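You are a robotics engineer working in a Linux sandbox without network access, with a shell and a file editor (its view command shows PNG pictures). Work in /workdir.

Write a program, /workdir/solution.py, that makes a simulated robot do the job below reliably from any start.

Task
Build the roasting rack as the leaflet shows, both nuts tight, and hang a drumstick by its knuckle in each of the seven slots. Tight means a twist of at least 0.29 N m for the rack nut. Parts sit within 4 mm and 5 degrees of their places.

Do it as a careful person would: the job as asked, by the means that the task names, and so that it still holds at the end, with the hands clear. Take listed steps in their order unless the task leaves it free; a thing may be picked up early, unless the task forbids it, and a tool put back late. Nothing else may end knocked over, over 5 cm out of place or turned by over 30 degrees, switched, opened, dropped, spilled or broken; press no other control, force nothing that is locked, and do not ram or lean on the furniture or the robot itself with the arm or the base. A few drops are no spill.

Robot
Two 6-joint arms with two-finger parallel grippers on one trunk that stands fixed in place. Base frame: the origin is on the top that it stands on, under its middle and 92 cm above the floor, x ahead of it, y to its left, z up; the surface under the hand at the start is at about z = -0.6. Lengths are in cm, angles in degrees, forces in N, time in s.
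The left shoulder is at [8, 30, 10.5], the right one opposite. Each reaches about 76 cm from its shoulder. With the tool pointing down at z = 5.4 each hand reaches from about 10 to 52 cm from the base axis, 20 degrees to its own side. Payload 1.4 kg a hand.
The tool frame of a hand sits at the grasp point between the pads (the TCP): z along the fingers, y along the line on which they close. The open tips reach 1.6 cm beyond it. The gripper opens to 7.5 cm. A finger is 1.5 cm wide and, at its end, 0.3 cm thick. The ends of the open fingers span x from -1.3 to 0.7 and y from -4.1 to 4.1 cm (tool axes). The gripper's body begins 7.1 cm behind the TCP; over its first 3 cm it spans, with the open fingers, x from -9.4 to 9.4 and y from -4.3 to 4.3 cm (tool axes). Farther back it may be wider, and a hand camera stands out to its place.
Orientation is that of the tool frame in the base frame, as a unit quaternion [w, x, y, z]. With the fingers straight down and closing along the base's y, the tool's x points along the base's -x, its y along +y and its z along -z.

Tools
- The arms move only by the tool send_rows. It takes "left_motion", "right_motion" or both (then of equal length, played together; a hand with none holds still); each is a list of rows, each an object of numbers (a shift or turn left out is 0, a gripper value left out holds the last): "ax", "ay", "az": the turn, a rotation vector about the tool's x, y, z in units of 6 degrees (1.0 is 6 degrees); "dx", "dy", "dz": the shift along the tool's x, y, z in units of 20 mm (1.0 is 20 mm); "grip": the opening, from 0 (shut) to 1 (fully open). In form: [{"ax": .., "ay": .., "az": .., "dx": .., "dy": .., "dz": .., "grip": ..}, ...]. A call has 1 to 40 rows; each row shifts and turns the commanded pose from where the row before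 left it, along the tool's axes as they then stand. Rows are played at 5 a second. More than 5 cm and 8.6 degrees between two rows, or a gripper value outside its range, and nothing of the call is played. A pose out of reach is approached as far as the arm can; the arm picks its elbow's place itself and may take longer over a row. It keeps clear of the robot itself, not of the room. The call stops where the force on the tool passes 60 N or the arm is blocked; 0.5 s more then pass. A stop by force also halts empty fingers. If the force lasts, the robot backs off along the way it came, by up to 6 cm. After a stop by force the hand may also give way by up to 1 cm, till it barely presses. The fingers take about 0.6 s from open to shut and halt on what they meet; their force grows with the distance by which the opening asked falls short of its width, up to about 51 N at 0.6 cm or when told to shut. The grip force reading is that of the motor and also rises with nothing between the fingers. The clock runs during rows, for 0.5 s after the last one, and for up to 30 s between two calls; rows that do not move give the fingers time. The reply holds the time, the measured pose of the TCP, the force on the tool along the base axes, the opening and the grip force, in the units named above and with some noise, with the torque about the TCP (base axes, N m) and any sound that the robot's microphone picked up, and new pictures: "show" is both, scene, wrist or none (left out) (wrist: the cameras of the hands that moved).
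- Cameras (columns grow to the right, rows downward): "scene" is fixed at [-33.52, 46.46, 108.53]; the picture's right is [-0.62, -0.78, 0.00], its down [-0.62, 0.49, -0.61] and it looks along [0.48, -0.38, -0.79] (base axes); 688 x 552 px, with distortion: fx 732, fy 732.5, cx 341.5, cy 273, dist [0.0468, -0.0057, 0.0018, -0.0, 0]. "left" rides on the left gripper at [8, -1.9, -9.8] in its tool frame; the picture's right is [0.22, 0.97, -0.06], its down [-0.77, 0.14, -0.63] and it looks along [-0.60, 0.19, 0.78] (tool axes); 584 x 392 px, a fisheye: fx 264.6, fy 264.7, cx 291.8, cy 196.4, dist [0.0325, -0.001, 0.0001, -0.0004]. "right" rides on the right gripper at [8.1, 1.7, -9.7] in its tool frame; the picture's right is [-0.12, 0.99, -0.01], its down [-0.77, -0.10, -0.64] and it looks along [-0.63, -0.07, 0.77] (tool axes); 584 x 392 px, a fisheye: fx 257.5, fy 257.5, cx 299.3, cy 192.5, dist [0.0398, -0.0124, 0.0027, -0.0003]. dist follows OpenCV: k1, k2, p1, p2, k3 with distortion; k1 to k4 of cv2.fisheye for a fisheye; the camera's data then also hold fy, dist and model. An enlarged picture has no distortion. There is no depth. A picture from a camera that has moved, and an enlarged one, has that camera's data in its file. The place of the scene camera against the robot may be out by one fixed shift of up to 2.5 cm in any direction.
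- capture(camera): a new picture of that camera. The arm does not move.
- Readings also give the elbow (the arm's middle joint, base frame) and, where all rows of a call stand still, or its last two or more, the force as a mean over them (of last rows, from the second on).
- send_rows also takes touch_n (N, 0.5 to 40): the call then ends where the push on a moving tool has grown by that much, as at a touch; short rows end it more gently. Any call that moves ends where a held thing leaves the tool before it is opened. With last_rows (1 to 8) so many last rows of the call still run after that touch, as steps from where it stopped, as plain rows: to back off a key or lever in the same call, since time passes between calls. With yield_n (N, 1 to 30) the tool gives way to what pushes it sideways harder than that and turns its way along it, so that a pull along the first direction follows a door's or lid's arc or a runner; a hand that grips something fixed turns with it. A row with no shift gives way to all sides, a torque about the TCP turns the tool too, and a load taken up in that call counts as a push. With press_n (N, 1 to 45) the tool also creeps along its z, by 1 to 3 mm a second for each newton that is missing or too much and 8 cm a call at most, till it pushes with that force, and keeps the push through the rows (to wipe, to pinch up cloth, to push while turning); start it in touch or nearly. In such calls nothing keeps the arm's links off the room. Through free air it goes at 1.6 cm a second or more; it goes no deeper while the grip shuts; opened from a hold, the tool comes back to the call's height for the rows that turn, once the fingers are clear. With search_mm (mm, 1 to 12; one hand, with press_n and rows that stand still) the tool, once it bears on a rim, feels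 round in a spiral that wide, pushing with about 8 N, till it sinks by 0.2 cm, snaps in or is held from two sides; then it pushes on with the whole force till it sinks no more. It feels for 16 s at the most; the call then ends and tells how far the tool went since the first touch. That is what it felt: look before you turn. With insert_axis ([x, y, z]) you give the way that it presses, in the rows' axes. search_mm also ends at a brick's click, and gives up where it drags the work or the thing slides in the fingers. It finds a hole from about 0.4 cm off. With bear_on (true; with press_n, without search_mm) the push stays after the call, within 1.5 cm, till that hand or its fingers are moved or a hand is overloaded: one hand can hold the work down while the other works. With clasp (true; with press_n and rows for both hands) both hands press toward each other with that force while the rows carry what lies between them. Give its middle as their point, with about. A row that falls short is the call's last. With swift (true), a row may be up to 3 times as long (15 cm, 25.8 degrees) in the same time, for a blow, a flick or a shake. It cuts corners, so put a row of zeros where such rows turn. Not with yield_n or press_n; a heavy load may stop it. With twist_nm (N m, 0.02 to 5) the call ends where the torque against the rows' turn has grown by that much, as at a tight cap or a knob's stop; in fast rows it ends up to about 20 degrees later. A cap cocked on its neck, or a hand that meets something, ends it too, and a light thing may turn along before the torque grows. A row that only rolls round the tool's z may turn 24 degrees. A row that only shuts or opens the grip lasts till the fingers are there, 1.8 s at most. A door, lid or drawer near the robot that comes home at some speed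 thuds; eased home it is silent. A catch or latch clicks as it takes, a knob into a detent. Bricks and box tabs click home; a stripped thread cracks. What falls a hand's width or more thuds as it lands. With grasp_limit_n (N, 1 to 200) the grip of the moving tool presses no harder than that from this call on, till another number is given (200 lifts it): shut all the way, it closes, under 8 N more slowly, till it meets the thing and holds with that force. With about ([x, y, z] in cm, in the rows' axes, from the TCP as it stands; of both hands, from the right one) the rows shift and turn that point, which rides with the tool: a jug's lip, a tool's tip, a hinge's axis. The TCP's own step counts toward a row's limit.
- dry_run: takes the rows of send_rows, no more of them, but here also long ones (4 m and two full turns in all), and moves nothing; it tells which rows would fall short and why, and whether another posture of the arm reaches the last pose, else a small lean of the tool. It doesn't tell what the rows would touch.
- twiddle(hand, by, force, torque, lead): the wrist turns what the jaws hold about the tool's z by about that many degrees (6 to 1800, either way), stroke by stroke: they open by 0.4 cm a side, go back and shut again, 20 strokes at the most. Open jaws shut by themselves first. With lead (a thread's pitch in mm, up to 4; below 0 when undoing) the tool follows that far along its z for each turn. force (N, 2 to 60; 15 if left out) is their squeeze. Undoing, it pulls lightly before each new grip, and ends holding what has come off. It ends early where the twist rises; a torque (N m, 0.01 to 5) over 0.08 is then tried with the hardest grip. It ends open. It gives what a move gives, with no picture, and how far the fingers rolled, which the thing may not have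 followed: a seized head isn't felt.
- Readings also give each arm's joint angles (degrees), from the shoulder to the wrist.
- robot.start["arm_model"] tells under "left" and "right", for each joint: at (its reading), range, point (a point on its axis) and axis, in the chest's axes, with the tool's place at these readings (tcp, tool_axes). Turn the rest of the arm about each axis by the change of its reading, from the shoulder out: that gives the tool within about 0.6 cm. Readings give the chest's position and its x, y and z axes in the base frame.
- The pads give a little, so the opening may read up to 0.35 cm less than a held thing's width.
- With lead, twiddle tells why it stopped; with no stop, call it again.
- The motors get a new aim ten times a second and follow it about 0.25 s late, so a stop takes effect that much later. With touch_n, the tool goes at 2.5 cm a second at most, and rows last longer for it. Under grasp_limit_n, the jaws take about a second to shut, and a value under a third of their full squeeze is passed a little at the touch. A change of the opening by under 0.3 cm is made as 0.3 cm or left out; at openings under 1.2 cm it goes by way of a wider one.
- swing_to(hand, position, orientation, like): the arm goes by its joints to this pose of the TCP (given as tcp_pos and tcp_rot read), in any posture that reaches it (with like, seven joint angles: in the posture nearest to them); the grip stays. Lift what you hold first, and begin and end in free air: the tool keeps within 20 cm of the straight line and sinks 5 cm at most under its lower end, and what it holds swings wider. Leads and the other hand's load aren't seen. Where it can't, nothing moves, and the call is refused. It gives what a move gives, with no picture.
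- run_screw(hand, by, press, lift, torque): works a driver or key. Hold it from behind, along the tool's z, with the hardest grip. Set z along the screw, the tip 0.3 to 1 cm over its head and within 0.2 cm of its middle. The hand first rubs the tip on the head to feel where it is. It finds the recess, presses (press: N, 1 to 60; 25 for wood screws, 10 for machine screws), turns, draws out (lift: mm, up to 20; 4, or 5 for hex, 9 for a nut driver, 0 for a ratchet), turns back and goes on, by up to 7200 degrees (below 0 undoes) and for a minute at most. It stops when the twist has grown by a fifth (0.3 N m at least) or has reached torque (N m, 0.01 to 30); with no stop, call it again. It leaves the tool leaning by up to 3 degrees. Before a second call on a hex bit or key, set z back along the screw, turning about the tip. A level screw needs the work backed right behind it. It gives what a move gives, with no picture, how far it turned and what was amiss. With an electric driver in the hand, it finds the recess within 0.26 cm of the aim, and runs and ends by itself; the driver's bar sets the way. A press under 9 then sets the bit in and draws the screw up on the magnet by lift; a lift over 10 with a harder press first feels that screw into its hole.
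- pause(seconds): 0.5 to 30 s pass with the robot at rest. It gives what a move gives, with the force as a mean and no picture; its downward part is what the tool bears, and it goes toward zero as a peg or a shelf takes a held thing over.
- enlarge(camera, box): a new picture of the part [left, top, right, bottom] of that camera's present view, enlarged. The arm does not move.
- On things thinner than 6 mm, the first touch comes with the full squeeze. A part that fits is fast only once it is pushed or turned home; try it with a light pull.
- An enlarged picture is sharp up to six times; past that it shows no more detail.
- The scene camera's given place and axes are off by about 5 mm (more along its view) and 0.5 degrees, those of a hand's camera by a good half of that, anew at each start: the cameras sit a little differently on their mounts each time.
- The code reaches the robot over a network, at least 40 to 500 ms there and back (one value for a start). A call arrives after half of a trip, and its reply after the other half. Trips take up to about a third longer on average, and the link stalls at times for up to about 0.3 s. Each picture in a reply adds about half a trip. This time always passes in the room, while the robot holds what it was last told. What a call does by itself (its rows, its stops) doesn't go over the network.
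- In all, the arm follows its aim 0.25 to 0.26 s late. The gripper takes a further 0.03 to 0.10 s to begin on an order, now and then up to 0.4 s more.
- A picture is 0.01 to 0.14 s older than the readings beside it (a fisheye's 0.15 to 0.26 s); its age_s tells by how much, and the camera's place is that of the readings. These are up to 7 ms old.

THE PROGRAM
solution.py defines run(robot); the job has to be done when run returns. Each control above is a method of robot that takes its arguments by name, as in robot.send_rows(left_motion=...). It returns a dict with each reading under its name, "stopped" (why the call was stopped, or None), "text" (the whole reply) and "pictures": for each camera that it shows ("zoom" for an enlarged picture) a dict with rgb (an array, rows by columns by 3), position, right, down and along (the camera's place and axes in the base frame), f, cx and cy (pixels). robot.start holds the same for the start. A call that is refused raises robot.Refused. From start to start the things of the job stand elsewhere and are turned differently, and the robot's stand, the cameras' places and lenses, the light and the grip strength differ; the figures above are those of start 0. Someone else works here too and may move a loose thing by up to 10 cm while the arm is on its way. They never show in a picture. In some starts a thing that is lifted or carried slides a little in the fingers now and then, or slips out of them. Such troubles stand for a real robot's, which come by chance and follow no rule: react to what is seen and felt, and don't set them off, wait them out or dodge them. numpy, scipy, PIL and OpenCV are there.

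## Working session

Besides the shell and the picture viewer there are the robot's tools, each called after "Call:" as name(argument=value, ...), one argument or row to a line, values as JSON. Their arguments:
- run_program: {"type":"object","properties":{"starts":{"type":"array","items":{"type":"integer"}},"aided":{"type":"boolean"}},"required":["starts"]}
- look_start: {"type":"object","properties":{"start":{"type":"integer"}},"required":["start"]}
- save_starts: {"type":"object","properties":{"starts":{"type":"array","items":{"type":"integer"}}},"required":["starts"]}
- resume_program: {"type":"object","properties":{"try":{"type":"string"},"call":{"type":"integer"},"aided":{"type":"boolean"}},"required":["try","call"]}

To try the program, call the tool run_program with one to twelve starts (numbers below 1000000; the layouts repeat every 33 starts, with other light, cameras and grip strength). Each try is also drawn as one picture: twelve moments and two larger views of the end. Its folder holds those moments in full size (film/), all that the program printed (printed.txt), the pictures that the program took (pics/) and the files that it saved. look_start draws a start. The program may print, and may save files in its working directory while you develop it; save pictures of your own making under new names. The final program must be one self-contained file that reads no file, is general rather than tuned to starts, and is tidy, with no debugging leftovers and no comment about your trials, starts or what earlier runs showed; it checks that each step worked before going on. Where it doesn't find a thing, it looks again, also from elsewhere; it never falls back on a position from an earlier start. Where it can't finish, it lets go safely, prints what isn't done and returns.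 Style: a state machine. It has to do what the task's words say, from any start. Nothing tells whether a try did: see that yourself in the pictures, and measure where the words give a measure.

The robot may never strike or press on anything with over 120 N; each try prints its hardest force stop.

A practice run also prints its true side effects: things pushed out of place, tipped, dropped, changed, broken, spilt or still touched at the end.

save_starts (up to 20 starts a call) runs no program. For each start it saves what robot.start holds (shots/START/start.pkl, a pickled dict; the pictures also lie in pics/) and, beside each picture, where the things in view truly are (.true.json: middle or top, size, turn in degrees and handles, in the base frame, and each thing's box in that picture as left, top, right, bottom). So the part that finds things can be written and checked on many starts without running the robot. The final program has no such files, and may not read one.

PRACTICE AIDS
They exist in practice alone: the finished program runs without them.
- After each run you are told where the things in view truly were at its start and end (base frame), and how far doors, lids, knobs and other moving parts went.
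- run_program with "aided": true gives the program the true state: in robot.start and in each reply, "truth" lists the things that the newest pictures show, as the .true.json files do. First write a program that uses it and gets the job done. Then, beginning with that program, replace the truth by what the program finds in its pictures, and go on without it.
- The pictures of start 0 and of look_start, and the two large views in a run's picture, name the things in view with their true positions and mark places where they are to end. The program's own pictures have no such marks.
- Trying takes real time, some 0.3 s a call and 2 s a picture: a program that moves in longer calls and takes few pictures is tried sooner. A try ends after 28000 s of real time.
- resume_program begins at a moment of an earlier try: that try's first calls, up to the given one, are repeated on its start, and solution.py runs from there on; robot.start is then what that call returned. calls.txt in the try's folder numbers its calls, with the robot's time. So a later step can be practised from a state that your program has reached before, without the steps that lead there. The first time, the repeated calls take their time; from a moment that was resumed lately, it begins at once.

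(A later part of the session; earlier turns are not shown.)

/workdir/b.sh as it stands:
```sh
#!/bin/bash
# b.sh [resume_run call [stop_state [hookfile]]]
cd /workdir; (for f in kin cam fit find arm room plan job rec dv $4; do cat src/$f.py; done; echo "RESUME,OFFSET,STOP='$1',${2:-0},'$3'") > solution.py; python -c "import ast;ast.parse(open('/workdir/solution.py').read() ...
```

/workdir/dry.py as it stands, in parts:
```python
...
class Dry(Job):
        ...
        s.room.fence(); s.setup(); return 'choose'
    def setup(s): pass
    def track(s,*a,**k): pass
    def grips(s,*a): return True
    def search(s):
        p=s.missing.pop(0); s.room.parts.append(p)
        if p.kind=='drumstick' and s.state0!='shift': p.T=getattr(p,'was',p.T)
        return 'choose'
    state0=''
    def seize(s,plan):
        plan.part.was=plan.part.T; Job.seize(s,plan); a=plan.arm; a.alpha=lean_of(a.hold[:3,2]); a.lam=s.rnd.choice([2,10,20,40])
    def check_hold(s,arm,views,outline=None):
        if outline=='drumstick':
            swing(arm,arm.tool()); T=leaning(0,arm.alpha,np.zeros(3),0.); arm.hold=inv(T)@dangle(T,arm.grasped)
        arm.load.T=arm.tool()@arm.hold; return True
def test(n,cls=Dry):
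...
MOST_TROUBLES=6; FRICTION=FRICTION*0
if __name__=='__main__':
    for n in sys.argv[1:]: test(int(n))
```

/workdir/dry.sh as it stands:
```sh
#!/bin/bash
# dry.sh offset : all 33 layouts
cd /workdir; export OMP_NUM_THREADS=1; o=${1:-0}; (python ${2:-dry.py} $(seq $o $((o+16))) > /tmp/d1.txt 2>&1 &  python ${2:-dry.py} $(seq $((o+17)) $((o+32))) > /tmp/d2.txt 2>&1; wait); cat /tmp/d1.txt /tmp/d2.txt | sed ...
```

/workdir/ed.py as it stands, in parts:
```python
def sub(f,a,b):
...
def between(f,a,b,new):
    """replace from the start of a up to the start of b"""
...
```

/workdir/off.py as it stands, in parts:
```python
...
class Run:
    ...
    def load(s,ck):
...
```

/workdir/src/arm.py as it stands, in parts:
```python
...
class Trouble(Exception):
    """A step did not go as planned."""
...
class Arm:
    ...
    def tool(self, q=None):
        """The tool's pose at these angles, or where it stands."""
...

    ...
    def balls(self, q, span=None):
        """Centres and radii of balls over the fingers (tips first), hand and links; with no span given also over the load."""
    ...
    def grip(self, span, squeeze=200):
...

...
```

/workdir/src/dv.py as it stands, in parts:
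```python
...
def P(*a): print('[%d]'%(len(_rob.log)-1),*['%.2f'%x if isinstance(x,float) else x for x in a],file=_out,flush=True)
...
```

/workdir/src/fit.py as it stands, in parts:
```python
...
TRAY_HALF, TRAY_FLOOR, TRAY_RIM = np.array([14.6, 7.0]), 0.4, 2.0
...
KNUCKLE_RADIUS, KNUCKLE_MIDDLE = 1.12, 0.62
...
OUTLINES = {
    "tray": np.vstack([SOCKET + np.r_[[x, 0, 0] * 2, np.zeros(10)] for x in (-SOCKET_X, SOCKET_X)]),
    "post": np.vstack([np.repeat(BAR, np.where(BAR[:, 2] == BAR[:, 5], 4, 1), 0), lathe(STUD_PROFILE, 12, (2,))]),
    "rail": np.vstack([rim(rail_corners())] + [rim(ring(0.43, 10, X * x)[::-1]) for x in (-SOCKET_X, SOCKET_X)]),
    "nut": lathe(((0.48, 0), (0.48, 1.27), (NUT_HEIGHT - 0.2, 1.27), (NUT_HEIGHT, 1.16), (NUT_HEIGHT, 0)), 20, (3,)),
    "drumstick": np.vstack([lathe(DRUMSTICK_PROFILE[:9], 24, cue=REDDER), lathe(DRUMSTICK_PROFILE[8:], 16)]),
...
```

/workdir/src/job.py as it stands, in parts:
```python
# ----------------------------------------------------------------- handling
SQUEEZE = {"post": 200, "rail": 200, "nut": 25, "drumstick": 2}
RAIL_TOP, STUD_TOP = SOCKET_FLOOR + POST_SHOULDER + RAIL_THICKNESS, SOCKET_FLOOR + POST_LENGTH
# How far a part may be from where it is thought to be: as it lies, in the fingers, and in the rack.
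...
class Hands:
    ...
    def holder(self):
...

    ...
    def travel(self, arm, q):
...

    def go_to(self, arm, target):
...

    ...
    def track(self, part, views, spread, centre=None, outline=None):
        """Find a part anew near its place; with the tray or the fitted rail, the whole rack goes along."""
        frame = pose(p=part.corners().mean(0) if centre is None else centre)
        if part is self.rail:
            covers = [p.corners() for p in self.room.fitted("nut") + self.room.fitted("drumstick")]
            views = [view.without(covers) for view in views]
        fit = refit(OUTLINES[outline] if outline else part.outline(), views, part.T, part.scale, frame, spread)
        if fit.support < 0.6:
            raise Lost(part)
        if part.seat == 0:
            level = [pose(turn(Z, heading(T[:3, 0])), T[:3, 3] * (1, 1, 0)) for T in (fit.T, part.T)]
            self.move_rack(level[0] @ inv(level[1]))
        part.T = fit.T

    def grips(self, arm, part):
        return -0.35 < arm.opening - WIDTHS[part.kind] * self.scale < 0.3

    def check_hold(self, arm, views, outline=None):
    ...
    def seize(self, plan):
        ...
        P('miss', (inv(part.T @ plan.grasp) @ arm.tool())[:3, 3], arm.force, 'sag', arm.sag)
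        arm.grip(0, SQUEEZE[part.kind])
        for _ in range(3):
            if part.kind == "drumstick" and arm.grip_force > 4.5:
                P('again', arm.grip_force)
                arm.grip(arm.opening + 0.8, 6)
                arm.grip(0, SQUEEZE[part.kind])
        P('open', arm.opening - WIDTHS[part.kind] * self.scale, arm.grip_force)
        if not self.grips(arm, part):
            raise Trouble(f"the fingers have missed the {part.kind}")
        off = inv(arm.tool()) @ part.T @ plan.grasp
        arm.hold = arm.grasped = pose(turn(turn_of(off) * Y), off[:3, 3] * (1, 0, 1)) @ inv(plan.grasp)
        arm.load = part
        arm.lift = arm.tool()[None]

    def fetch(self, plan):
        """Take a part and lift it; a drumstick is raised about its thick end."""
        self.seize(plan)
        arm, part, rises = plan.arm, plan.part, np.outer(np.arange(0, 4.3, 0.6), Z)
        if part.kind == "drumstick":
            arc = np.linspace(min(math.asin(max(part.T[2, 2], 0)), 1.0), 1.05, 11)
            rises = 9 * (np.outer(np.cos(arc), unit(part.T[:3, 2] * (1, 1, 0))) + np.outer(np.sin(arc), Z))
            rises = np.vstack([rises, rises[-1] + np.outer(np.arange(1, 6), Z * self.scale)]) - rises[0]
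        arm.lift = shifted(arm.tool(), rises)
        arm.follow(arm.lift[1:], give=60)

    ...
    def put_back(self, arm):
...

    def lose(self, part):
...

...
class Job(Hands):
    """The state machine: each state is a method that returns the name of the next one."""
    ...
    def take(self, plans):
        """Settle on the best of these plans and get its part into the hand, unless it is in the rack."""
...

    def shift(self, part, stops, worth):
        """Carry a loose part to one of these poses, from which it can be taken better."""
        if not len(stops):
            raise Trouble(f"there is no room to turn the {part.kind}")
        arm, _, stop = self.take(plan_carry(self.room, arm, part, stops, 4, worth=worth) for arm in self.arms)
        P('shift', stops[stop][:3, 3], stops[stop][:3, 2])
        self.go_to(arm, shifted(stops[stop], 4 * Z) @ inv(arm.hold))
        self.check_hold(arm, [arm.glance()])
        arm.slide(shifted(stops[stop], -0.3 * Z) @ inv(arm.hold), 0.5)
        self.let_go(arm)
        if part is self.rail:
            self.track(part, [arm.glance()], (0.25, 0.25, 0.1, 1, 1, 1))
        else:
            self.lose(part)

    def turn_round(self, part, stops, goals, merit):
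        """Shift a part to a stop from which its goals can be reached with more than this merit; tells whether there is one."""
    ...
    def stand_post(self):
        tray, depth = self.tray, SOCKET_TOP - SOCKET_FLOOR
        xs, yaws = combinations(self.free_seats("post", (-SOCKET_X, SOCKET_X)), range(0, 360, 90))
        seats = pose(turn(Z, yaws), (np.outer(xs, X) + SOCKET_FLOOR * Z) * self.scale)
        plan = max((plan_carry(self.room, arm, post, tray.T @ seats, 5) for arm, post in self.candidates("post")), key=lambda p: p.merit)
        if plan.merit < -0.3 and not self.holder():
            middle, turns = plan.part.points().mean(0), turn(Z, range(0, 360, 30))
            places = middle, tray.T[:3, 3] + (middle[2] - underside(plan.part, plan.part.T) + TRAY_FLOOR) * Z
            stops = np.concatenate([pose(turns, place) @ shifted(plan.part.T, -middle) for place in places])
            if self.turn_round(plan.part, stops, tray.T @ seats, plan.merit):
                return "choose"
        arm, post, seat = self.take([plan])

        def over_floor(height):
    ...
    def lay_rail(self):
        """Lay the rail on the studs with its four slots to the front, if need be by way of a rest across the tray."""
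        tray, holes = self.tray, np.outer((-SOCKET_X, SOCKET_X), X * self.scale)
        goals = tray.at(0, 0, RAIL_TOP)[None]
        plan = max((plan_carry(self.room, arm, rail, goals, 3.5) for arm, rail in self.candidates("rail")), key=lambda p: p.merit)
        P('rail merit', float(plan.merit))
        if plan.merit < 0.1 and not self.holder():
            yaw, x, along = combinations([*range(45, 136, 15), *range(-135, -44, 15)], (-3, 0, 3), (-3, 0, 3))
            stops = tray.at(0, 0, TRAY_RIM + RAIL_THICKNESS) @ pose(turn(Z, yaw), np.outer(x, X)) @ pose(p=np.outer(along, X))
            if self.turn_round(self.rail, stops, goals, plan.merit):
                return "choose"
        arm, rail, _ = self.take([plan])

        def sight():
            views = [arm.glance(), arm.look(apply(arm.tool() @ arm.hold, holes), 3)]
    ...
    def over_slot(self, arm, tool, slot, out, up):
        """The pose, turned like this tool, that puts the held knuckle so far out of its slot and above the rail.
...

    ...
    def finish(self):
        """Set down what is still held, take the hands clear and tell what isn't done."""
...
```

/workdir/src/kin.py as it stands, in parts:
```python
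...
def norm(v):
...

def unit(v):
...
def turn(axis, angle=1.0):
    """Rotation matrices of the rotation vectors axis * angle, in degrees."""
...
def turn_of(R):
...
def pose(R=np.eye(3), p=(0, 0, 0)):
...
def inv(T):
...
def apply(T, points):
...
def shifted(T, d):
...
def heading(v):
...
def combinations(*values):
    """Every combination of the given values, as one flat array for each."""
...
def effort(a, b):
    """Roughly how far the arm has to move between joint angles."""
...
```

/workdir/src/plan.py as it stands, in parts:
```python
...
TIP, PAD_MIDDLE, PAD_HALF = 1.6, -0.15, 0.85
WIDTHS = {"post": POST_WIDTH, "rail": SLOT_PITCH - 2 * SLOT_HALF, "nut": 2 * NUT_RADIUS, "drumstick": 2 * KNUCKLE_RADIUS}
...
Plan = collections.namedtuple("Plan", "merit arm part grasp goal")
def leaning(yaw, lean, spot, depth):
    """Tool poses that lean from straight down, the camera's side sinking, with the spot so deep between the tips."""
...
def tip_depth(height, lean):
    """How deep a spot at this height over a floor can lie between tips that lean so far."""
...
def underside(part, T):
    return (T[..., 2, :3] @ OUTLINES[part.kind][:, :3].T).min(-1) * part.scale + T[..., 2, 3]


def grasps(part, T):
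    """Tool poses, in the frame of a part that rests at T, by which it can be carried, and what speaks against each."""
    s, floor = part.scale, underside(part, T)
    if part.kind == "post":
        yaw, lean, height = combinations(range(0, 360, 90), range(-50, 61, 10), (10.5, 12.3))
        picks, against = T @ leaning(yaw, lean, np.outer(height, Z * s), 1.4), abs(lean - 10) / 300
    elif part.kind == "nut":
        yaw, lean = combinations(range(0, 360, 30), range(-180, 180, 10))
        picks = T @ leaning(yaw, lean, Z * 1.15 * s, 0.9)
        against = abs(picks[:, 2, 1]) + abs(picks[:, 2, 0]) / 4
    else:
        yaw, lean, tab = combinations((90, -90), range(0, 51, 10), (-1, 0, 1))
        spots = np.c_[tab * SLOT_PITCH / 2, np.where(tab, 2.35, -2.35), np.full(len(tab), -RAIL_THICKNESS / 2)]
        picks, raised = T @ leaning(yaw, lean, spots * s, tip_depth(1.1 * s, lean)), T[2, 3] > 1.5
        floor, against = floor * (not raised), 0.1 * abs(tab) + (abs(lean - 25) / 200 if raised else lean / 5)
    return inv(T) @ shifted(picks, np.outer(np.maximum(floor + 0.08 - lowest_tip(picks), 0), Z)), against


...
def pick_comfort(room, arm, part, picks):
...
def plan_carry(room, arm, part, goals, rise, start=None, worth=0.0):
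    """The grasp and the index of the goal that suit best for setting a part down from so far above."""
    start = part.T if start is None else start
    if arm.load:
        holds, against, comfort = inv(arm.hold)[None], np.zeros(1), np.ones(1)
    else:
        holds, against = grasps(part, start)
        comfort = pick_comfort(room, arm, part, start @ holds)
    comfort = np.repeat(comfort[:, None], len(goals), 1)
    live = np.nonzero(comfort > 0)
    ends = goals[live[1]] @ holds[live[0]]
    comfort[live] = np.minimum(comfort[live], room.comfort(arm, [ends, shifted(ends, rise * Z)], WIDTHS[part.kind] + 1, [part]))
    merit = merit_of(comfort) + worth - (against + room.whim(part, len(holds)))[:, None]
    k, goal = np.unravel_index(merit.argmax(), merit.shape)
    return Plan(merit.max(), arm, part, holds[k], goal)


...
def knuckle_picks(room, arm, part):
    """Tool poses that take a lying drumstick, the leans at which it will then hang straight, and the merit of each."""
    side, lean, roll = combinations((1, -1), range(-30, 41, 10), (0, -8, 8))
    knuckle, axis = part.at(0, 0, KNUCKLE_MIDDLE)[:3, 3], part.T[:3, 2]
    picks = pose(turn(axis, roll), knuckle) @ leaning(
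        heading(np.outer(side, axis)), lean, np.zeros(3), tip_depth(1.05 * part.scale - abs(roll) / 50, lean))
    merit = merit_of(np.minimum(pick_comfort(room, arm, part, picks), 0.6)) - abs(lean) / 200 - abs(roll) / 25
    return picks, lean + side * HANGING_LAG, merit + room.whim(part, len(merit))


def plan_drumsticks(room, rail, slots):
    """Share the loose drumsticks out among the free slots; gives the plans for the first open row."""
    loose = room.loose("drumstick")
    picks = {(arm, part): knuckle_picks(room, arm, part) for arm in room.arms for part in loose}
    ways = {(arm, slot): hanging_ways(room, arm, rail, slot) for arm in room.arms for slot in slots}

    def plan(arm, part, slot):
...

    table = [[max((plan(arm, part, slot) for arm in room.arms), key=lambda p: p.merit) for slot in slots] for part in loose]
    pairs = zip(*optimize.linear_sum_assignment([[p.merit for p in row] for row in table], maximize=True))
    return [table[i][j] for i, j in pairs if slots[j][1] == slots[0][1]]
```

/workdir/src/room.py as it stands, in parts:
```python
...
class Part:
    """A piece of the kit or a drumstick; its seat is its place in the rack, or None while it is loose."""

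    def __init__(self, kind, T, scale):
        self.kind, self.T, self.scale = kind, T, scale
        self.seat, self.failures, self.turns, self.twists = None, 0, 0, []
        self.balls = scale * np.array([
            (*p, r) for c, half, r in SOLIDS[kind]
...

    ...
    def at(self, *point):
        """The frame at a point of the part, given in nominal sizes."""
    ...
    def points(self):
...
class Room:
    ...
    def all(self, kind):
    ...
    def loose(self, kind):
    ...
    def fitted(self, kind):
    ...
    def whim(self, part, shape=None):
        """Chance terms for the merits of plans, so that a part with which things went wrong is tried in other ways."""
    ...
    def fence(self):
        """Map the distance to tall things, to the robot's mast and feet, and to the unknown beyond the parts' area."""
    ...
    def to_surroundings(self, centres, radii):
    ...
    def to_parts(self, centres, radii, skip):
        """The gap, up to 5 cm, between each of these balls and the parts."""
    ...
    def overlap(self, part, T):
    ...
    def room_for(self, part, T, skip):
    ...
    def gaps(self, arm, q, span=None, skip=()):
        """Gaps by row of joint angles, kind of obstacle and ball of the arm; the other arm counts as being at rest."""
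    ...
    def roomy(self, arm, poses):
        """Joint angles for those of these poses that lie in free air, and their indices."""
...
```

```bash
cd /workdir && cat > /tmp/e.py <<'E'
from ed import *
p='src/plan.py'; j='src/job.py'; r='src/room.py'
sub(p,'''    return (T[..., 2, :3] @ OUTLINES[part.kind][:, :3].T).min(-1) * part.scale + T[..., 2, 3]
''','''    return (T[..., 2, :3] @ part.balls[:, :3].T - part.balls[:, 3]).min(-1) + T[..., 2, 3]


def spun(part, R, places):
    """Poses in which a part, tilted like R and turned any way round, rests with its middle on one of these places."""
    poses = pose(turn(Z, range(0, 360, 30)) @ R) @ pose(p=-part.balls[:, :3].mean(0))
    return np.concatenate([shifted(poses, place - np.outer(underside(part, poses), Z)) for place in places])


def across(drumstick, along, side, lean, roll):
    """Tool poses that close across a lying drumstick, so far along it."""
    T, depth = drumstick.T, tip_depth(1.05 * drumstick.scale - abs(roll) / 50, lean)
    spots = apply(T, np.outer(along, drumstick.scale * Z))
    return pose(turn(T[:3, 2], roll), spots) @ leaning(heading(np.outer(side, T[:3, 2])), lean, np.zeros(3), depth)
''')
sub(p,'''        yaw, lean, height = combinations(range(0, 360, 90), range(-50, 61, 10), (10.5, 12.3))
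        picks, against = T @ leaning(yaw, lean, np.outer(height, Z * s), 1.4), abs(lean - 10) / 300
''','''        yaw, lean, height = combinations(range(0, 360, 90), (-110, -90, *range(-50, 61, 10), 90, 110), (4, 7.5, 10.5, 12.3))
        picks = T @ leaning(yaw, lean, np.outer(height, Z * s), 1.4)
        against = abs(lean - 10) / 300 + np.where(abs(lean) > 60, 0.5, 99 * (height < 10))
    elif part.kind == "drumstick":
        along, side, lean, roll = combinations((-2.2, -3.3), (1, -1), range(-50, 51, 10), range(-24, 25, 8))
        picks, against = across(part, along, side, lean, roll), abs(lean) / 200 + abs(roll) / 100
''')
sub(p,'''        comfort = pick_comfort(room, arm, part, start @ holds)
''','''        holds, against = holds[against < 9], against[against < 9]
        comfort = pick_comfort(room, arm, part, start @ holds)
''')
sub(p,'''    knuckle, axis = part.at(0, 0, KNUCKLE_MIDDLE)[:3, 3], part.T[:3, 2]
    picks = pose(turn(axis, roll), knuckle) @ leaning(
        heading(np.outer(side, axis)), lean, np.zeros(3), tip_depth(1.05 * part.scale - abs(roll) / 50, lean))
''','''    picks = across(part, KNUCKLE_MIDDLE, side, lean, roll)
''')
sub(p,'''    pairs = zip(*optimize.linear_sum_assignment([[p.merit for p in row] for row in table], maximize=True))
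''','''    urgency = [1.1 if slot[1] == slots[0][1] else 1 for slot in slots]
    pairs = zip(*optimize.linear_sum_assignment(np.multiply([[p.merit for p in row] for row in table], urgency), maximize=True))
''')
sub(r,'''        self.kind, self.T, self.scale = kind, T, scale
''','''        self.kind, self.T, self.scale, self.home = kind, T, scale, None
''')
sub(r,'''"""A piece of the kit or a drumstick; its seat is its place in the rack, or None while it is loose."""''',
'''"""A piece of the kit or a drumstick. Its home is where it lay at first, its seat its place in the rack, if any."""''')
sub(j,'''                part.T = fit.T
                self.missing.remove(part)''','''                part.T, part.home = fit.T, fit.T if part.home is None else part.home
                self.missing.remove(part)''')
sub(j,'''        return -0.35 < arm.opening - WIDTHS[part.kind] * self.scale < 0.3
''','''        """Whether the fingers stand as far apart as the part is wide; a drumstick's shank has no one width."""
        by_shank = part.kind == "drumstick" and norm(apply(arm.grasped, KNUCKLE_MIDDLE * Z) - 0.7 * Z) > 1.8
        return arm.opening > EMPTY if by_shank else -0.35 < arm.opening - WIDTHS[part.kind] * self.scale < 0.3
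''')
sub(j,'''SQUEEZE = {"post": 200, "rail": 200, "nut": 25, "drumstick": 2}
''','''SQUEEZE, EMPTY = {"post": 200, "rail": 200, "nut": 25, "drumstick": 2}, 0.5
''')
sub(j,'''        if not self.grips(arm, part):
            raise Trouble(f"the fingers have missed the {part.kind}")
        off = inv(arm.tool()) @ part.T @ plan.grasp
        arm.hold = arm.grasped = pose(turn(turn_of(off) * Y), off[:3, 3] * (1, 0, 1)) @ inv(plan.grasp)
        arm.load = part
        arm.lift = arm.tool()[None]
''','''        off = inv(arm.tool()) @ part.T @ plan.grasp
        arm.hold = arm.grasped = pose(turn(turn_of(off) * Y), off[:3, 3] * (1, 0, 1)) @ inv(plan.grasp)
        if not self.grips(arm, part):
            raise Trouble(f"the fingers have missed the {part.kind}")
        arm.load, arm.lift = part, arm.tool()[None]
''')
sub(j,'''            rises = 9 * (np.outer(np.cos(arc), unit(part.T[:3, 2] * (1, 1, 0))) + np.outer(np.sin(arc), Z))
''','''            radius = norm(apply(arm.hold, -8.4 * self.scale * Z) - 0.7 * Z)
            rises = radius * (np.outer(np.cos(arc), unit(part.T[:3, 2] * (1, 1, 0))) + np.outer(np.sin(arc), Z))
''')
between(j,'    def shift(self, part, stops, worth):','        self.go_to(arm, shifted(stops[stop], 4 * Z)','''    def shift(self, part, stops, worth=0.0):
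        """Carry a loose part to one of these poses, from which it can be taken better."""
        arm, _, stop = self.take(plan_carry(self.room, arm, part, stops, 4, worth=worth) for arm in self.arms)
        P('shift', stops[stop][:3, 3], stops[stop][:3, 2])
        if part.kind == "drumstick":
            arm.lift = stops[stop] @ inv(arm.lift[0] @ arm.hold) @ arm.lift
            self.put_back(arm)
            return
''')
E
cat ed.py; python /tmp/e.py 2>&1 || PYTHONPATH=. python /tmp/e.py; grep -n "def shift" -A22 src/job.py
```

```text
def sub(f,a,b):
    f='/workdir/src/'+f+'.py'; s=open(f).read(); assert s.count(a)==1,(f,s.count(a),a); open(f,'w').write(s.replace(a,b))
def between(f,a,b,new):
    """replace from the start of a up to the start of b"""
    f='/workdir/src/'+f+'.py'; s=open(f).read(); assert s.count(a)==1,(f,s.count(a),a); i=s.index(a); j=s.index(b,i+1) if b else len(s); open(f,'w').write(s[:i]+new+s[j:])
Traceback (most recent call last):
  File "/tmp/e.py", line 3, in <module>
    sub(p,'''    return (T[..., 2, :3] @ OUTLINES[part.kind][:, :3].T).min(-1) * part.scale + T[..., 2, 3]
    ~~~^^^^^^^^^^^^^^^^^^^^^^^^^^^^^^^^^^^^^^^^^^^^^^^^^^^^^^^^^^^^^^^^^^^^^^^^^^^^^^^^^^^^^^^^^^^^^^^^^^^
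  File "/workdir/ed.py", line 2, in sub
    f='/workdir/src/'+f+'.py'; s=open(f).read(); assert s.count(a)==1,(f,s.count(a),a); open(f,'w').write(s.replace(a,b))
                                 ~~~~^^^
FileNotFoundError: [Errno 2] No such file or directory: '/workdir/src/src/plan.py.py'
351:    def shift(self, part, stops, worth):
352-        """Carry a loose part to one of these poses, from which it can be taken better."""
353-        if not len(stops):
354-            raise Trouble(f"there is no room to turn the {part.kind}")
355-        arm, _, stop = self.take(plan_carry(self.room, arm, part, stops, 4, worth=worth) for arm in self.arms)
356-        P('shift', stops[stop][:3, 3], stops[stop][:3, 2])
357-        self.go_to(arm, shifted(stops[stop], 4 * Z) @ inv(arm.hold))
358-        self.check_hold(arm, [arm.glance()])
359-        arm.slide(shifted(stops[stop], -0.3 * Z) @ inv(arm.hold), 0.5)
360-        self.let_go(arm)
361-        if part is self.rail:
362-            self.track(part, [arm.glance()], (0.25, 0.25, 0.1, 1, 1, 1))
363-        else:
364-            self.lose(part)
365-
366-    def turn_round(self, part, stops, goals, merit):
367-        """Shift a part to a stop from which its goals can be reached with more than this merit; tells whether there is one."""
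368-        stops = stops[[self.room.room_for(part, T, [self.tray] * (part is self.rail)) > 0.7 for T in stops]]
369-        onward = np.array([max(plan_carry(self.room, arm, part, goals, 4, T).merit for arm in self.arms) for T in stops])
370-        better = onward > max(merit + 0.2, HOPELESS)
371-        stops, worth = stops[better], np.minimum(onward[better], 0.5) - 0.03 * norm((stops[better] - self.tray.T)[:, :2, 3])
372-        if not len(stops) or max(plan_carry(self.room, arm, part, stops, 4).merit for arm in self.arms) < max(merit, HOPELESS):
373-            return FalseTraceback (most recent call last):
  File "/tmp/e.py", line 3, in <module>
    sub(p,'''    return (T[..., 2, :3] @ OUTLINES[part.kind][:, :3].T).min(-1) * part.scale + T[..., 2, 3]
    ~~~^^^^^^^^^^^^^^^^^^^^^^^^^^^^^^^^^^^^^^^^^^^^^^^^^^^^^^^^^^^^^^^^^^^^^^^^^^^^^^^^^^^^^^^^^^^^^^^^^^^
    ''','''    return (T[..., 2, :3] @ part.balls[:, :3].T - part.balls[:, 3]).min(-1) + T[..., 2, 3]
    ^^^^^^^^^^^^^^^^^^^^^^^^^^^^^^^^^^^^^^^^^^^^^^^^^^^^^^^^^^^^^^^^^^^^^^^^^^^^^^^^^^^^^^^^^^^^^^^^^
    ...<12 lines>...
        return pose(turn(T[:3, 2], roll), spots) @ leaning(heading(np.outer(side, T[:3, 2])), lean, np.zeros(3), depth)
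        ^^^^^^^^^^^^^^^^^^^^^^^^^^^^^^^^^^^^^^^^^^^^^^^^^^^^^^^^^^^^^^^^^^^^^^^^^^^^^^^^^^^^^^^^^^^^^^^^^^^^^^^^^^^^^^^
    ''')
    ^^^^
  File "/workdir/ed.py", line 2, in sub
    f='/workdir/src/'+f+'.py'; s=open(f).read(); assert s.count(a)==1,(f,s.count(a),a); open(f,'w').write(s.replace(a,b))
                                 ~~~~^^^
FileNotFoundError: [Errno 2] No such file or directory: '/workdir/src/src/plan.py.py'
```

```bash
cd /workdir && sed -i "s#p='src/plan.py'; j='src/job.py'; r='src/room.py'#p='plan'; j='job'; r='room'#" /tmp/e.py && python - <<'E'
s=open('/tmp/e.py').read()
i=s.index("sub(j,'''                part.T = fit.T"); k=s.index("sub(j,'''        return -0.35")
s=s[:i]+s[k:]
s=s.replace("Its home is where it lay at first,","Its home is where it was first taken from,")
s+='''
sub(j,"""        arm.load, arm.lift = part, arm.tool()[None]
""","""        arm.load, arm.lift, part.home = part, arm.tool()[None], part.T if part.home is None else part.home
""")
sub(j,"""class Hands:
""",\'\'\'class Awkward(Trouble):
    """A part lies so that no hand can do the next step with it."""


class Hands:
\'\'\')
sub(j,"raise Trouble(f\\"no hand can move","raise Awkward(f\\"no hand can move")
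sub(j,"""        stops = stops[[self.room.room_for(part, T, [self.tray] * (part is self.rail)) > 0.7 for T in stops]]
""","""        stops = self.room.vacant(part, stops, [self.tray] * (part is self.rail))
""")
between(r,"    def room_for(","    def gaps(",\'\'\'    def vacant(self, part, poses, skip=()):
        """Those of these poses in which there is room for a part."""
        centres, radii = np.array([apply(T, part.balls[:, :3]) for T in poses]), part.balls[:, 3]
        return poses[np.minimum(self.to_parts(centres, radii, [part, *skip]), self.to_surroundings(centres, radii)).min(1) > 0.7]

\'\'\')
between(j,"            middle, turns = plan.part.points()","            if self.turn_round(plan.part",\'\'\'            stops = spun(plan.part, plan.part.T[:3, :3], [footing(plan.part), tray.at(0, 0, TRAY_FLOOR)[:3, 3]])
\'\'\')
sub(p,"def spun(",\'\'\'def footing(part):
    """The point of the floor under a resting part's middle."""
    return np.r_[part.points().mean(0)[:2], underside(part, part.T)]


def spun(\'\'\')
sub(j,"    # Building the rack\\n",\'\'\'    def move_part(self):
        """Carry an awkward nut or drumstick to where one of its kind was taken from; a nut gets a quarter turn toward upright."""
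        part = self.part
        stops = np.array([p.home for p in self.room.all(part.kind) if p.home is not None] + [part.T])
        if part.kind == "nut":
            stops = spun(part, turn(Y, 90 * (part.T[2, 2] < -0.5)), [*stops[:-1, :3, 3], footing(part)])
        stops = self.room.vacant(part, stops)
        if not len(stops):
            raise Trouble(f"there is no room for the {part.kind}")
        self.shift(part, stops, np.minimum(norm(stops[:, :3, 3] - part.T[:3, 3]) / 5, 1))
        return "choose"

    # Building the rack
\'\'\')
sub(p,"""    return Plan(merit + room.whim(nut), arm,""","""    return Plan(merit + room.whim(nut) - 99 * (nut.T[2, 2] < 0.5 and not arm.load), arm,""")
sub(j,"""                if not self.grips(arm, arm.load):
                    arm.load.T = arm.tool()""","""                if arm.opening < EMPTY:
                    arm.load.T = arm.tool()""")
between(j,"        if self.holder() and self.holder().load.failures % 3 == 2:","    def finish(",\'\'\'        arm = self.holder()
        if arm and (arm.load.failures % 3 == 2 or not self.grips(arm, arm.load)):
            self.put_back(arm)
        elif not arm and self.part and self.part.seat is None and self.part.failures % 3 == 2:
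            self.lose(self.part)
        elif not arm and isinstance(self.troubles[-1], Awkward) and self.part in self.room.loose("nut") + self.room.loose("drumstick"):
            return "move_part"
        return "check" if lost and lost.seat is not None else "choose"

\'\'\')
between(j,"        tool, aside = arm.tool(), self.room.random","    def over_slot(",\'\'\'        for spread in (0.3, 0.6, 1, 1, 1.5, 1.5):
            tool, aside = arm.tool(), self.room.random.normal(0, spread, (1000, 4))
            q, _ = self.room.roomy(arm, leaning(heading(tool[:3, 1]) - 90 + 120 * aside[:, 3], lean, tool[:3, 3] + 15 * aside[:, :3], TIP))
            if len(q):
                return self.travel(arm, q[effort(q, arm.aim).argmin()])
        raise Trouble("there is no room to lean the hand")

\'\'\')
'''
open('/tmp/e.py','w').write(s)
E
PYTHONPATH=. python /tmp/e.py && ./b.sh && python dry.py 25 15 16
```

```text
25 pL1.0 pR1.0 rL1.5 rR0.7 nR1.5 nR1.4 dL1.0 dR1.0 dL1.0 dR0.9 dL1.0 dR0.8 dR1.7 dR1.8 dR1.8 st [170, 150] up 10 [ 1.2 -0.7 -0.5  9.   1.2] lim 0 18s {'no hand can move the drumsti': 6}
15 pR1.0 pL0.8 rR0.9 nR1.1 nR1.6 dR1.1 dR1.1 dR1.0 dR0.8 dR1.1 dR1.1 dR0.7 st [110, 180] up 13 [1.1 0.  3.  1.6 2. ] lim 0 17s 
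16 pR1.0 pL0.8 rR1.4 rR0.7 nR1.0 nR1.5 dR1.0 dR1.0 dR0.9 dL0.3 dR1.0 dR1.0 dR1.0 st [90, 150] up 13 [1.1 0.2 2.1 0.2 1.7] lim 0 20s 
```

```bash
cd /workdir && python - <<'E'
s=open('dry.py').read()
s=s.replace("    state0=''\n","    state0=''\n    def move_part(s):\n        r=Job.move_part(s); s.part.was=s.part.T; return r\n")
open('dry.py','w').write(s)
E
cat > drop.py <<'E'
# drop.py starts... : dry run in which one part of each kind falls at a random place
import sys
exec(open('/workdir/dry.py').read().replace("if __name__=='__main__'","if 0"))
class D(Dry):
    def setup(s): s.todo={'post':s.rnd.integers(2),'nut':s.rnd.integers(2),'drumstick':s.rnd.integers(7)}; s.notes=[]
    def fetch(s,plan):
        Dry.fetch(s,plan); p=plan.part; k=p.kind
        if s.todo.get(k)==len(s.room.fitted(k)):
            del s.todo[k]; rnd=s.rnd
            while 1:
                a=rnd.uniform(0,1.2); c=p.T[:3,3]*(1-a)+a*s.tray.at(rnd.uniform(-12,12),0,0)[:3,3]+rnd.normal(0,4,3); loc=apply(inv(s.tray.T),c*(1,1,0))
                inn=(abs(loc[:2])<TRAY_HALF*s.scale).all(); c[2]=.4*inn; tilt={'post':90,'drumstick':95,'nut':rnd.choice([0,90,180])}[k]
                T=spun(p,turn(Z,rnd.uniform(0,360))@turn(Y,tilt),[c])[0]
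                if s.room.overlap(p,T)<0 and s.room.to_surroundings(apply(T,p.balls[:,:3]),p.balls[:,3]).min()>0: break
            p.T=p.was=T; plan.arm.load=None; plan.arm.grip(3); s.room.fence(); s.notes.append('%s%d%s(%d,%d)'%(k[0],tilt,'T'*int(inn),*c[:2])); raise Trouble('drop')
MOST_TROUBLES=12
for n in sys.argv[1:]:
    import io
    with contextlib.redirect_stdout(sys.stdout if V else io.StringIO()): J=test(int(n),D)
    tr=collections.Counter(str(a[1])[:6]+':'+str(a[2])[:26] for a in LOG if a[0]=='TROUBLE' and str(a[2])!='drop')
    print(n,'ok  ' if all(p.seat is not None for p in J.room.parts) and not J.missing else 'FAIL',*J.notes,'sh',sum(a[0]=='shift' for a in LOG),dict(tr),flush=True)
E
python dry.py 25; ./dry.sh 0 drop.py
```

```text
25 pL1.0 pR1.0 rL1.5 rR0.7 nR1.5 nR1.4 dL1.0 dR1.0 dL1.0 dR0.9 dL1.0 dR0.8 dR1.7 dR1.1 st [170, 150] up 11 [ 1.2 -0.7 -0.2  9.   1.2] lim 0 16s {'no hand can move the drumsti': 1}
Still running in the background as job /tmp/bash_jobs.1000/716da59ce645 (pid 7030).
```

```bash
cd /workdir && cat /tmp/d1.txt /tmp/d2.txt | cut -c1-200; ps aux | grep drop.py | head -3
```

```text
0 FAIL p90(32,-4) n90(8,8) sh 1 {'fit_nu:no hand can move the nut': 4, 'move_p:no hand can move the nut': 6}
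1 FAIL p90T(25,-9) sh 0 {'stand_:no hand can move the post': 11}
2 FAIL p90(33,-28) sh 0 {'stand_:no hand can move the post': 11}
3 FAIL p90(36,-11) n0T(19,-6) sh 2 {'fit_nu:no hand can move the nut': 4, 'move_p:no hand can move the nut': 6}
4 FAIL p90(35,-11) n90(36,-4) sh 1 {'fit_nu:no hand can move the nut': 4, 'move_p:no hand can move the nut': 6}
5 FAIL p90(33,12) n90T(20,-6) sh 1 {'fit_nu:no hand can move the nut': 4, 'move_p:no hand can move the nut': 6}
6 FAIL p90(41,0) sh 11 {'stand_:no hand can move the post': 11}
7 FAIL p90T(25,-11) sh 0 {'stand_:no hand can move the post': 11}
8 FAIL p90(34,-14) n180(36,-12) sh 0 {'fit_nu:no hand can move the nut': 4, 'move_p:no hand can move the nut': 6}
9 FAIL p90(35,-19) sh 0 {'stand_:no hand can move the post': 11}
10 FAIL p90T(23,-1) n180T(28,2) sh 2 {'fit_nu:no hand can move the nut': 4, 'move_p:no hand can move the nut': 6}
11 FAIL p90(39,-14) sh 0 {'stand_:no hand can move the post': 11}
12 FAIL p90T(21,-1) sh 1098 {'stand_:no hand can move the post': 11}
13 FAIL p90(40,-9) n180T(28,3) sh 2 {'fit_nu:no hand can move the nut': 4, 'move_p:no hand can move the nut': 6}
14 FAIL p90T(27,-7) sh 8 {'stand_:no hand can move the post': 11}
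15 FAIL p90(39,-28) sh 0 {'stand_:no hand can move the post': 11}
17 FAIL p90(26,-1) sh 0 {'stand_:no hand can move the post': 11}
18 ok   p90T(17,-11) n0(35,-9) d95(8,5) sh 1 {'hang_d:there is no free way': 3}
19 ok   p90(48,-11) n0(37,-4) d95(19,12) sh 1 {}
20 FAIL p90(33,5) n180T(27,-8) sh 0 {'fit_nu:no hand can move the nut': 4, 'move_p:no hand can move the nut': 6}
21 FAIL p90(40,-11) n180T(33,-15) sh 5 {'fit_nu:no hand can move the nut': 4, 'move_p:no hand can move the nut': 6}
22 FAIL p90(33,-22) sh 0 {'stand_:no hand can move the post': 11}
23 FAIL p90(31,5) n180T(21,-9) sh 7 {'fit_nu:no hand can move the nut': 4, 'move_p:no hand can move the nut': 6}
24 FAIL p90(21,-38) n0T(24,-17) d95T(24,-25) sh 2 {'fit_nu:no hand can move the nut': 2, 'hang_d:no hand can move the drums': 3, 'move_p:no hand can move the drums': 4}
25 FAIL p90(27,-13) n90(33,-1) sh 4 {'fit_nu:no hand can move the nut': 4, 'move_p:no hand can move the nut': 6}
26 FAIL p90(35,-11) sh 333 {'stand_:no hand can move the post': 11}
27 FAIL p90(37,-14) n90T(26,-9) sh 1 {'fit_nu:no hand can move the nut': 4, 'move_p:no hand can move the nut': 6}
28 FAIL p90(32,4) n180(34,2) sh 0 {'fit_nu:no hand can move the nut': 4, 'move_p:no hand can move the nut': 6}
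29 FAIL p90(35,-3) n180(37,5) sh 1 {'fit_nu:no hand can move the nut': 4, 'move_p:no hand can move the nut': 6}
30 FAIL p90(40,-11) n0T(23,-10) sh 0 {'fit_nu:no hand can move the nut': 4, 'move_p:no hand can move the nut': 6}
31 FAIL p90T(28,-11) sh 0 {'stand_:no hand can move the post': 11}
32 ok   p90(34,-46) n0(37,-26) d95(16,-53) sh 1 {}
agent     7038  0.0  0.1   5260  4228 ?        S    02:44   0:00 /bin/bash ./dry.sh 0 drop.py
agent     7039  0.0  0.0   5260  2184 ?        S    02:44   0:00 /bin/bash ./dry.sh 0 drop.py
```

```bash
cd /workdir && kill -- -$(cat /tmp/bash_jobs.1000/716da59ce645/pid); cat > /tmp/e.py <<'E'
from ed import *
sub('room',"self.seat, self.failures, self.turns, self.twists = None, 0, 0, []","self.seat, self.failures, self.shifts, self.turns, self.twists = None, 0, 0, 0, []")
sub('job',"""        P('shift', stops[stop][:3, 3], stops[stop][:3, 2])
""","""        part.shifts += 1
        P('shift', stops[stop][:3, 3], stops[stop][:3, 2])
""")
sub('job',"if plan.merit < -0.3 and not self.holder():","if plan.merit < -0.3 and not self.holder() and plan.part.shifts < 4:")
sub('job',"if plan.merit < 0.1 and not self.holder():","if plan.merit < 0.1 and not self.holder() and self.rail.shifts < 4:")
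E
PYTHONPATH=. python /tmp/e.py && ./b.sh && ./dry.sh 0
```

```text
0 rL0.9 dL0.3 st [190, 160] up 9 [ 0.5 0.3 2.6 -1.1 0.5] 14s 
1 rR1.5 rR0.9 st [120, 140] up 12 [ 1.1 -0.3 2.5 3.5 2.6] 15s 
2 rR0.9 dL0.3 st [70, 160] up 10 [ 1.3 -0.7 2.4 2. 1.2] 16s 
3 rR1.5 rL0.9 dR0.5 st [130, 150] up 13 [ 1.4 -0.1 2.7 1.7 0.7] 13s 
4 rL1.5 rR0.9 st [190, 170] up 12 [0.9 0.4 2.6 9. 3.6] 17s 
5 rR1.0 st [180, 190] up 11 [ 1. -0.1 2.5 9. 0.9] 11s 
6 rR1.0 st [150, 160] up 12 [ 0.9 -0.8 2.6 5. 3.6] 15s 
7 rR0.9 dL0.5 st [120, 140] up 12 [ 1.3 -0.2 2.7 2.4 1.4] 12s 
8 rL0.9 st [150, 150] up 10 [ 1.3 -0.4 2.9 7. 0.9] 12s 
9 rR1.4 rR0.7 st [90, 160] up 11 [ 1.3 -0.4 2.9 1.7 0.7] 17s 
10 rL1.5 rR0.9 st [180, 170] up 11 [ 1.2 -0.2 2.1 9. 4.4] 17s 
11 rR0.9 dR0.6 st [100, 140] up 11 [ 0.5 -0.6 3. 2.1 1.3] 18s 
12 rL0.9 st [170, 190] up 11 [ 0.3 -0.2 2.4 0.4 2.4] 17s 
13 rR1.5 rR0.9 st [180, 170] up 8 [1.1 0.4 2.7 9. 1.8] 16s 
14 rR1.5 rR0.8 st [180, 150] up 12 [ 1.2 -1.2 2.7 1.8 4.5] 15s 
15 rR0.9 st [110, 180] up 13 [1.1 0. 3. 1.6 2. ] 16s 
16 rR1.4 rR0.7 dL0.3 st [90, 150] up 13 [1.1 0.2 2.1 0.2 1.7] 21s 
17 rR1.0 st [150, 180] up 14 [ 1. -1.7 2.5 3.4 1.2] 17s 
18 rR0.9 st [150, 150] up 10 [ 0.8 -0.1 2.8 2.8 0.8] 15s 
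19 rR1.0 st [170, 140] up 10 [ 1.3 -0.3 2.6 5.7 3.1] 11s 
20 rR1.0 st [200, 170] up 11 [1. 0.6 2. 8.8 2.2] 13s 
21 rR1.0 st [180, 180] up 9 [ 0.7 -0. 2.8 0.8 2.9] 12s 
22 rR0.9 st [120, 150] up 11 [ 1.2 -0.5 2.7 2.6 2. ] 17s 
23 rL1.5 rR0.8 dL0.4 dR0.4 st [130, 110] up 13 [-0.3 -0.5 2.8 0.5 3.8] 18s {'there is no room to lean the': 2}
24 rR1.0 dR0.5 dR0.4 st [170, 170] up 10 [ 0.8 -0.4 2.2 9. 2.3] 12s 
25 rL1.5 rR0.7 st [170, 150] up 11 [ 1.2 -0.7 -0.2 9. 1.2] 17s {'no hand can move the drumsti': 1}
26 rR1.5 rR0.7 st [170, 190] up 8 [1.3 0.5 2.7 8.4 1.9] 12s 
27 rL0.9 st [150, 140] up 11 [ 0.9 -0.3 2.6 2.4 0.5] 12s 
28 rR1.0 st [180, 160] up 12 [ 1.2 -0.1 2.6 9. 2.7] 15s 
29 rR1.0 st [180, 170] up 10 [ 0.8 -0. 2.5 1.3 3.4] 12s 
30 rL1.0 st [140, 160] up 11 [ 1.4 -0.3 2.8 9. 1.2] 14s 
31 rR1.5 rR0.9 st [170, 150] up 11 [ 1. -0.6 2.6 2.3 2.9] 19s 
32 rR-0.6 rR0.8 dR0.6 dL0.6 dR0.4 st [140, 130] up 14 [ 0.8 -0.3 2.9 4.2 0.6] 20s 
```

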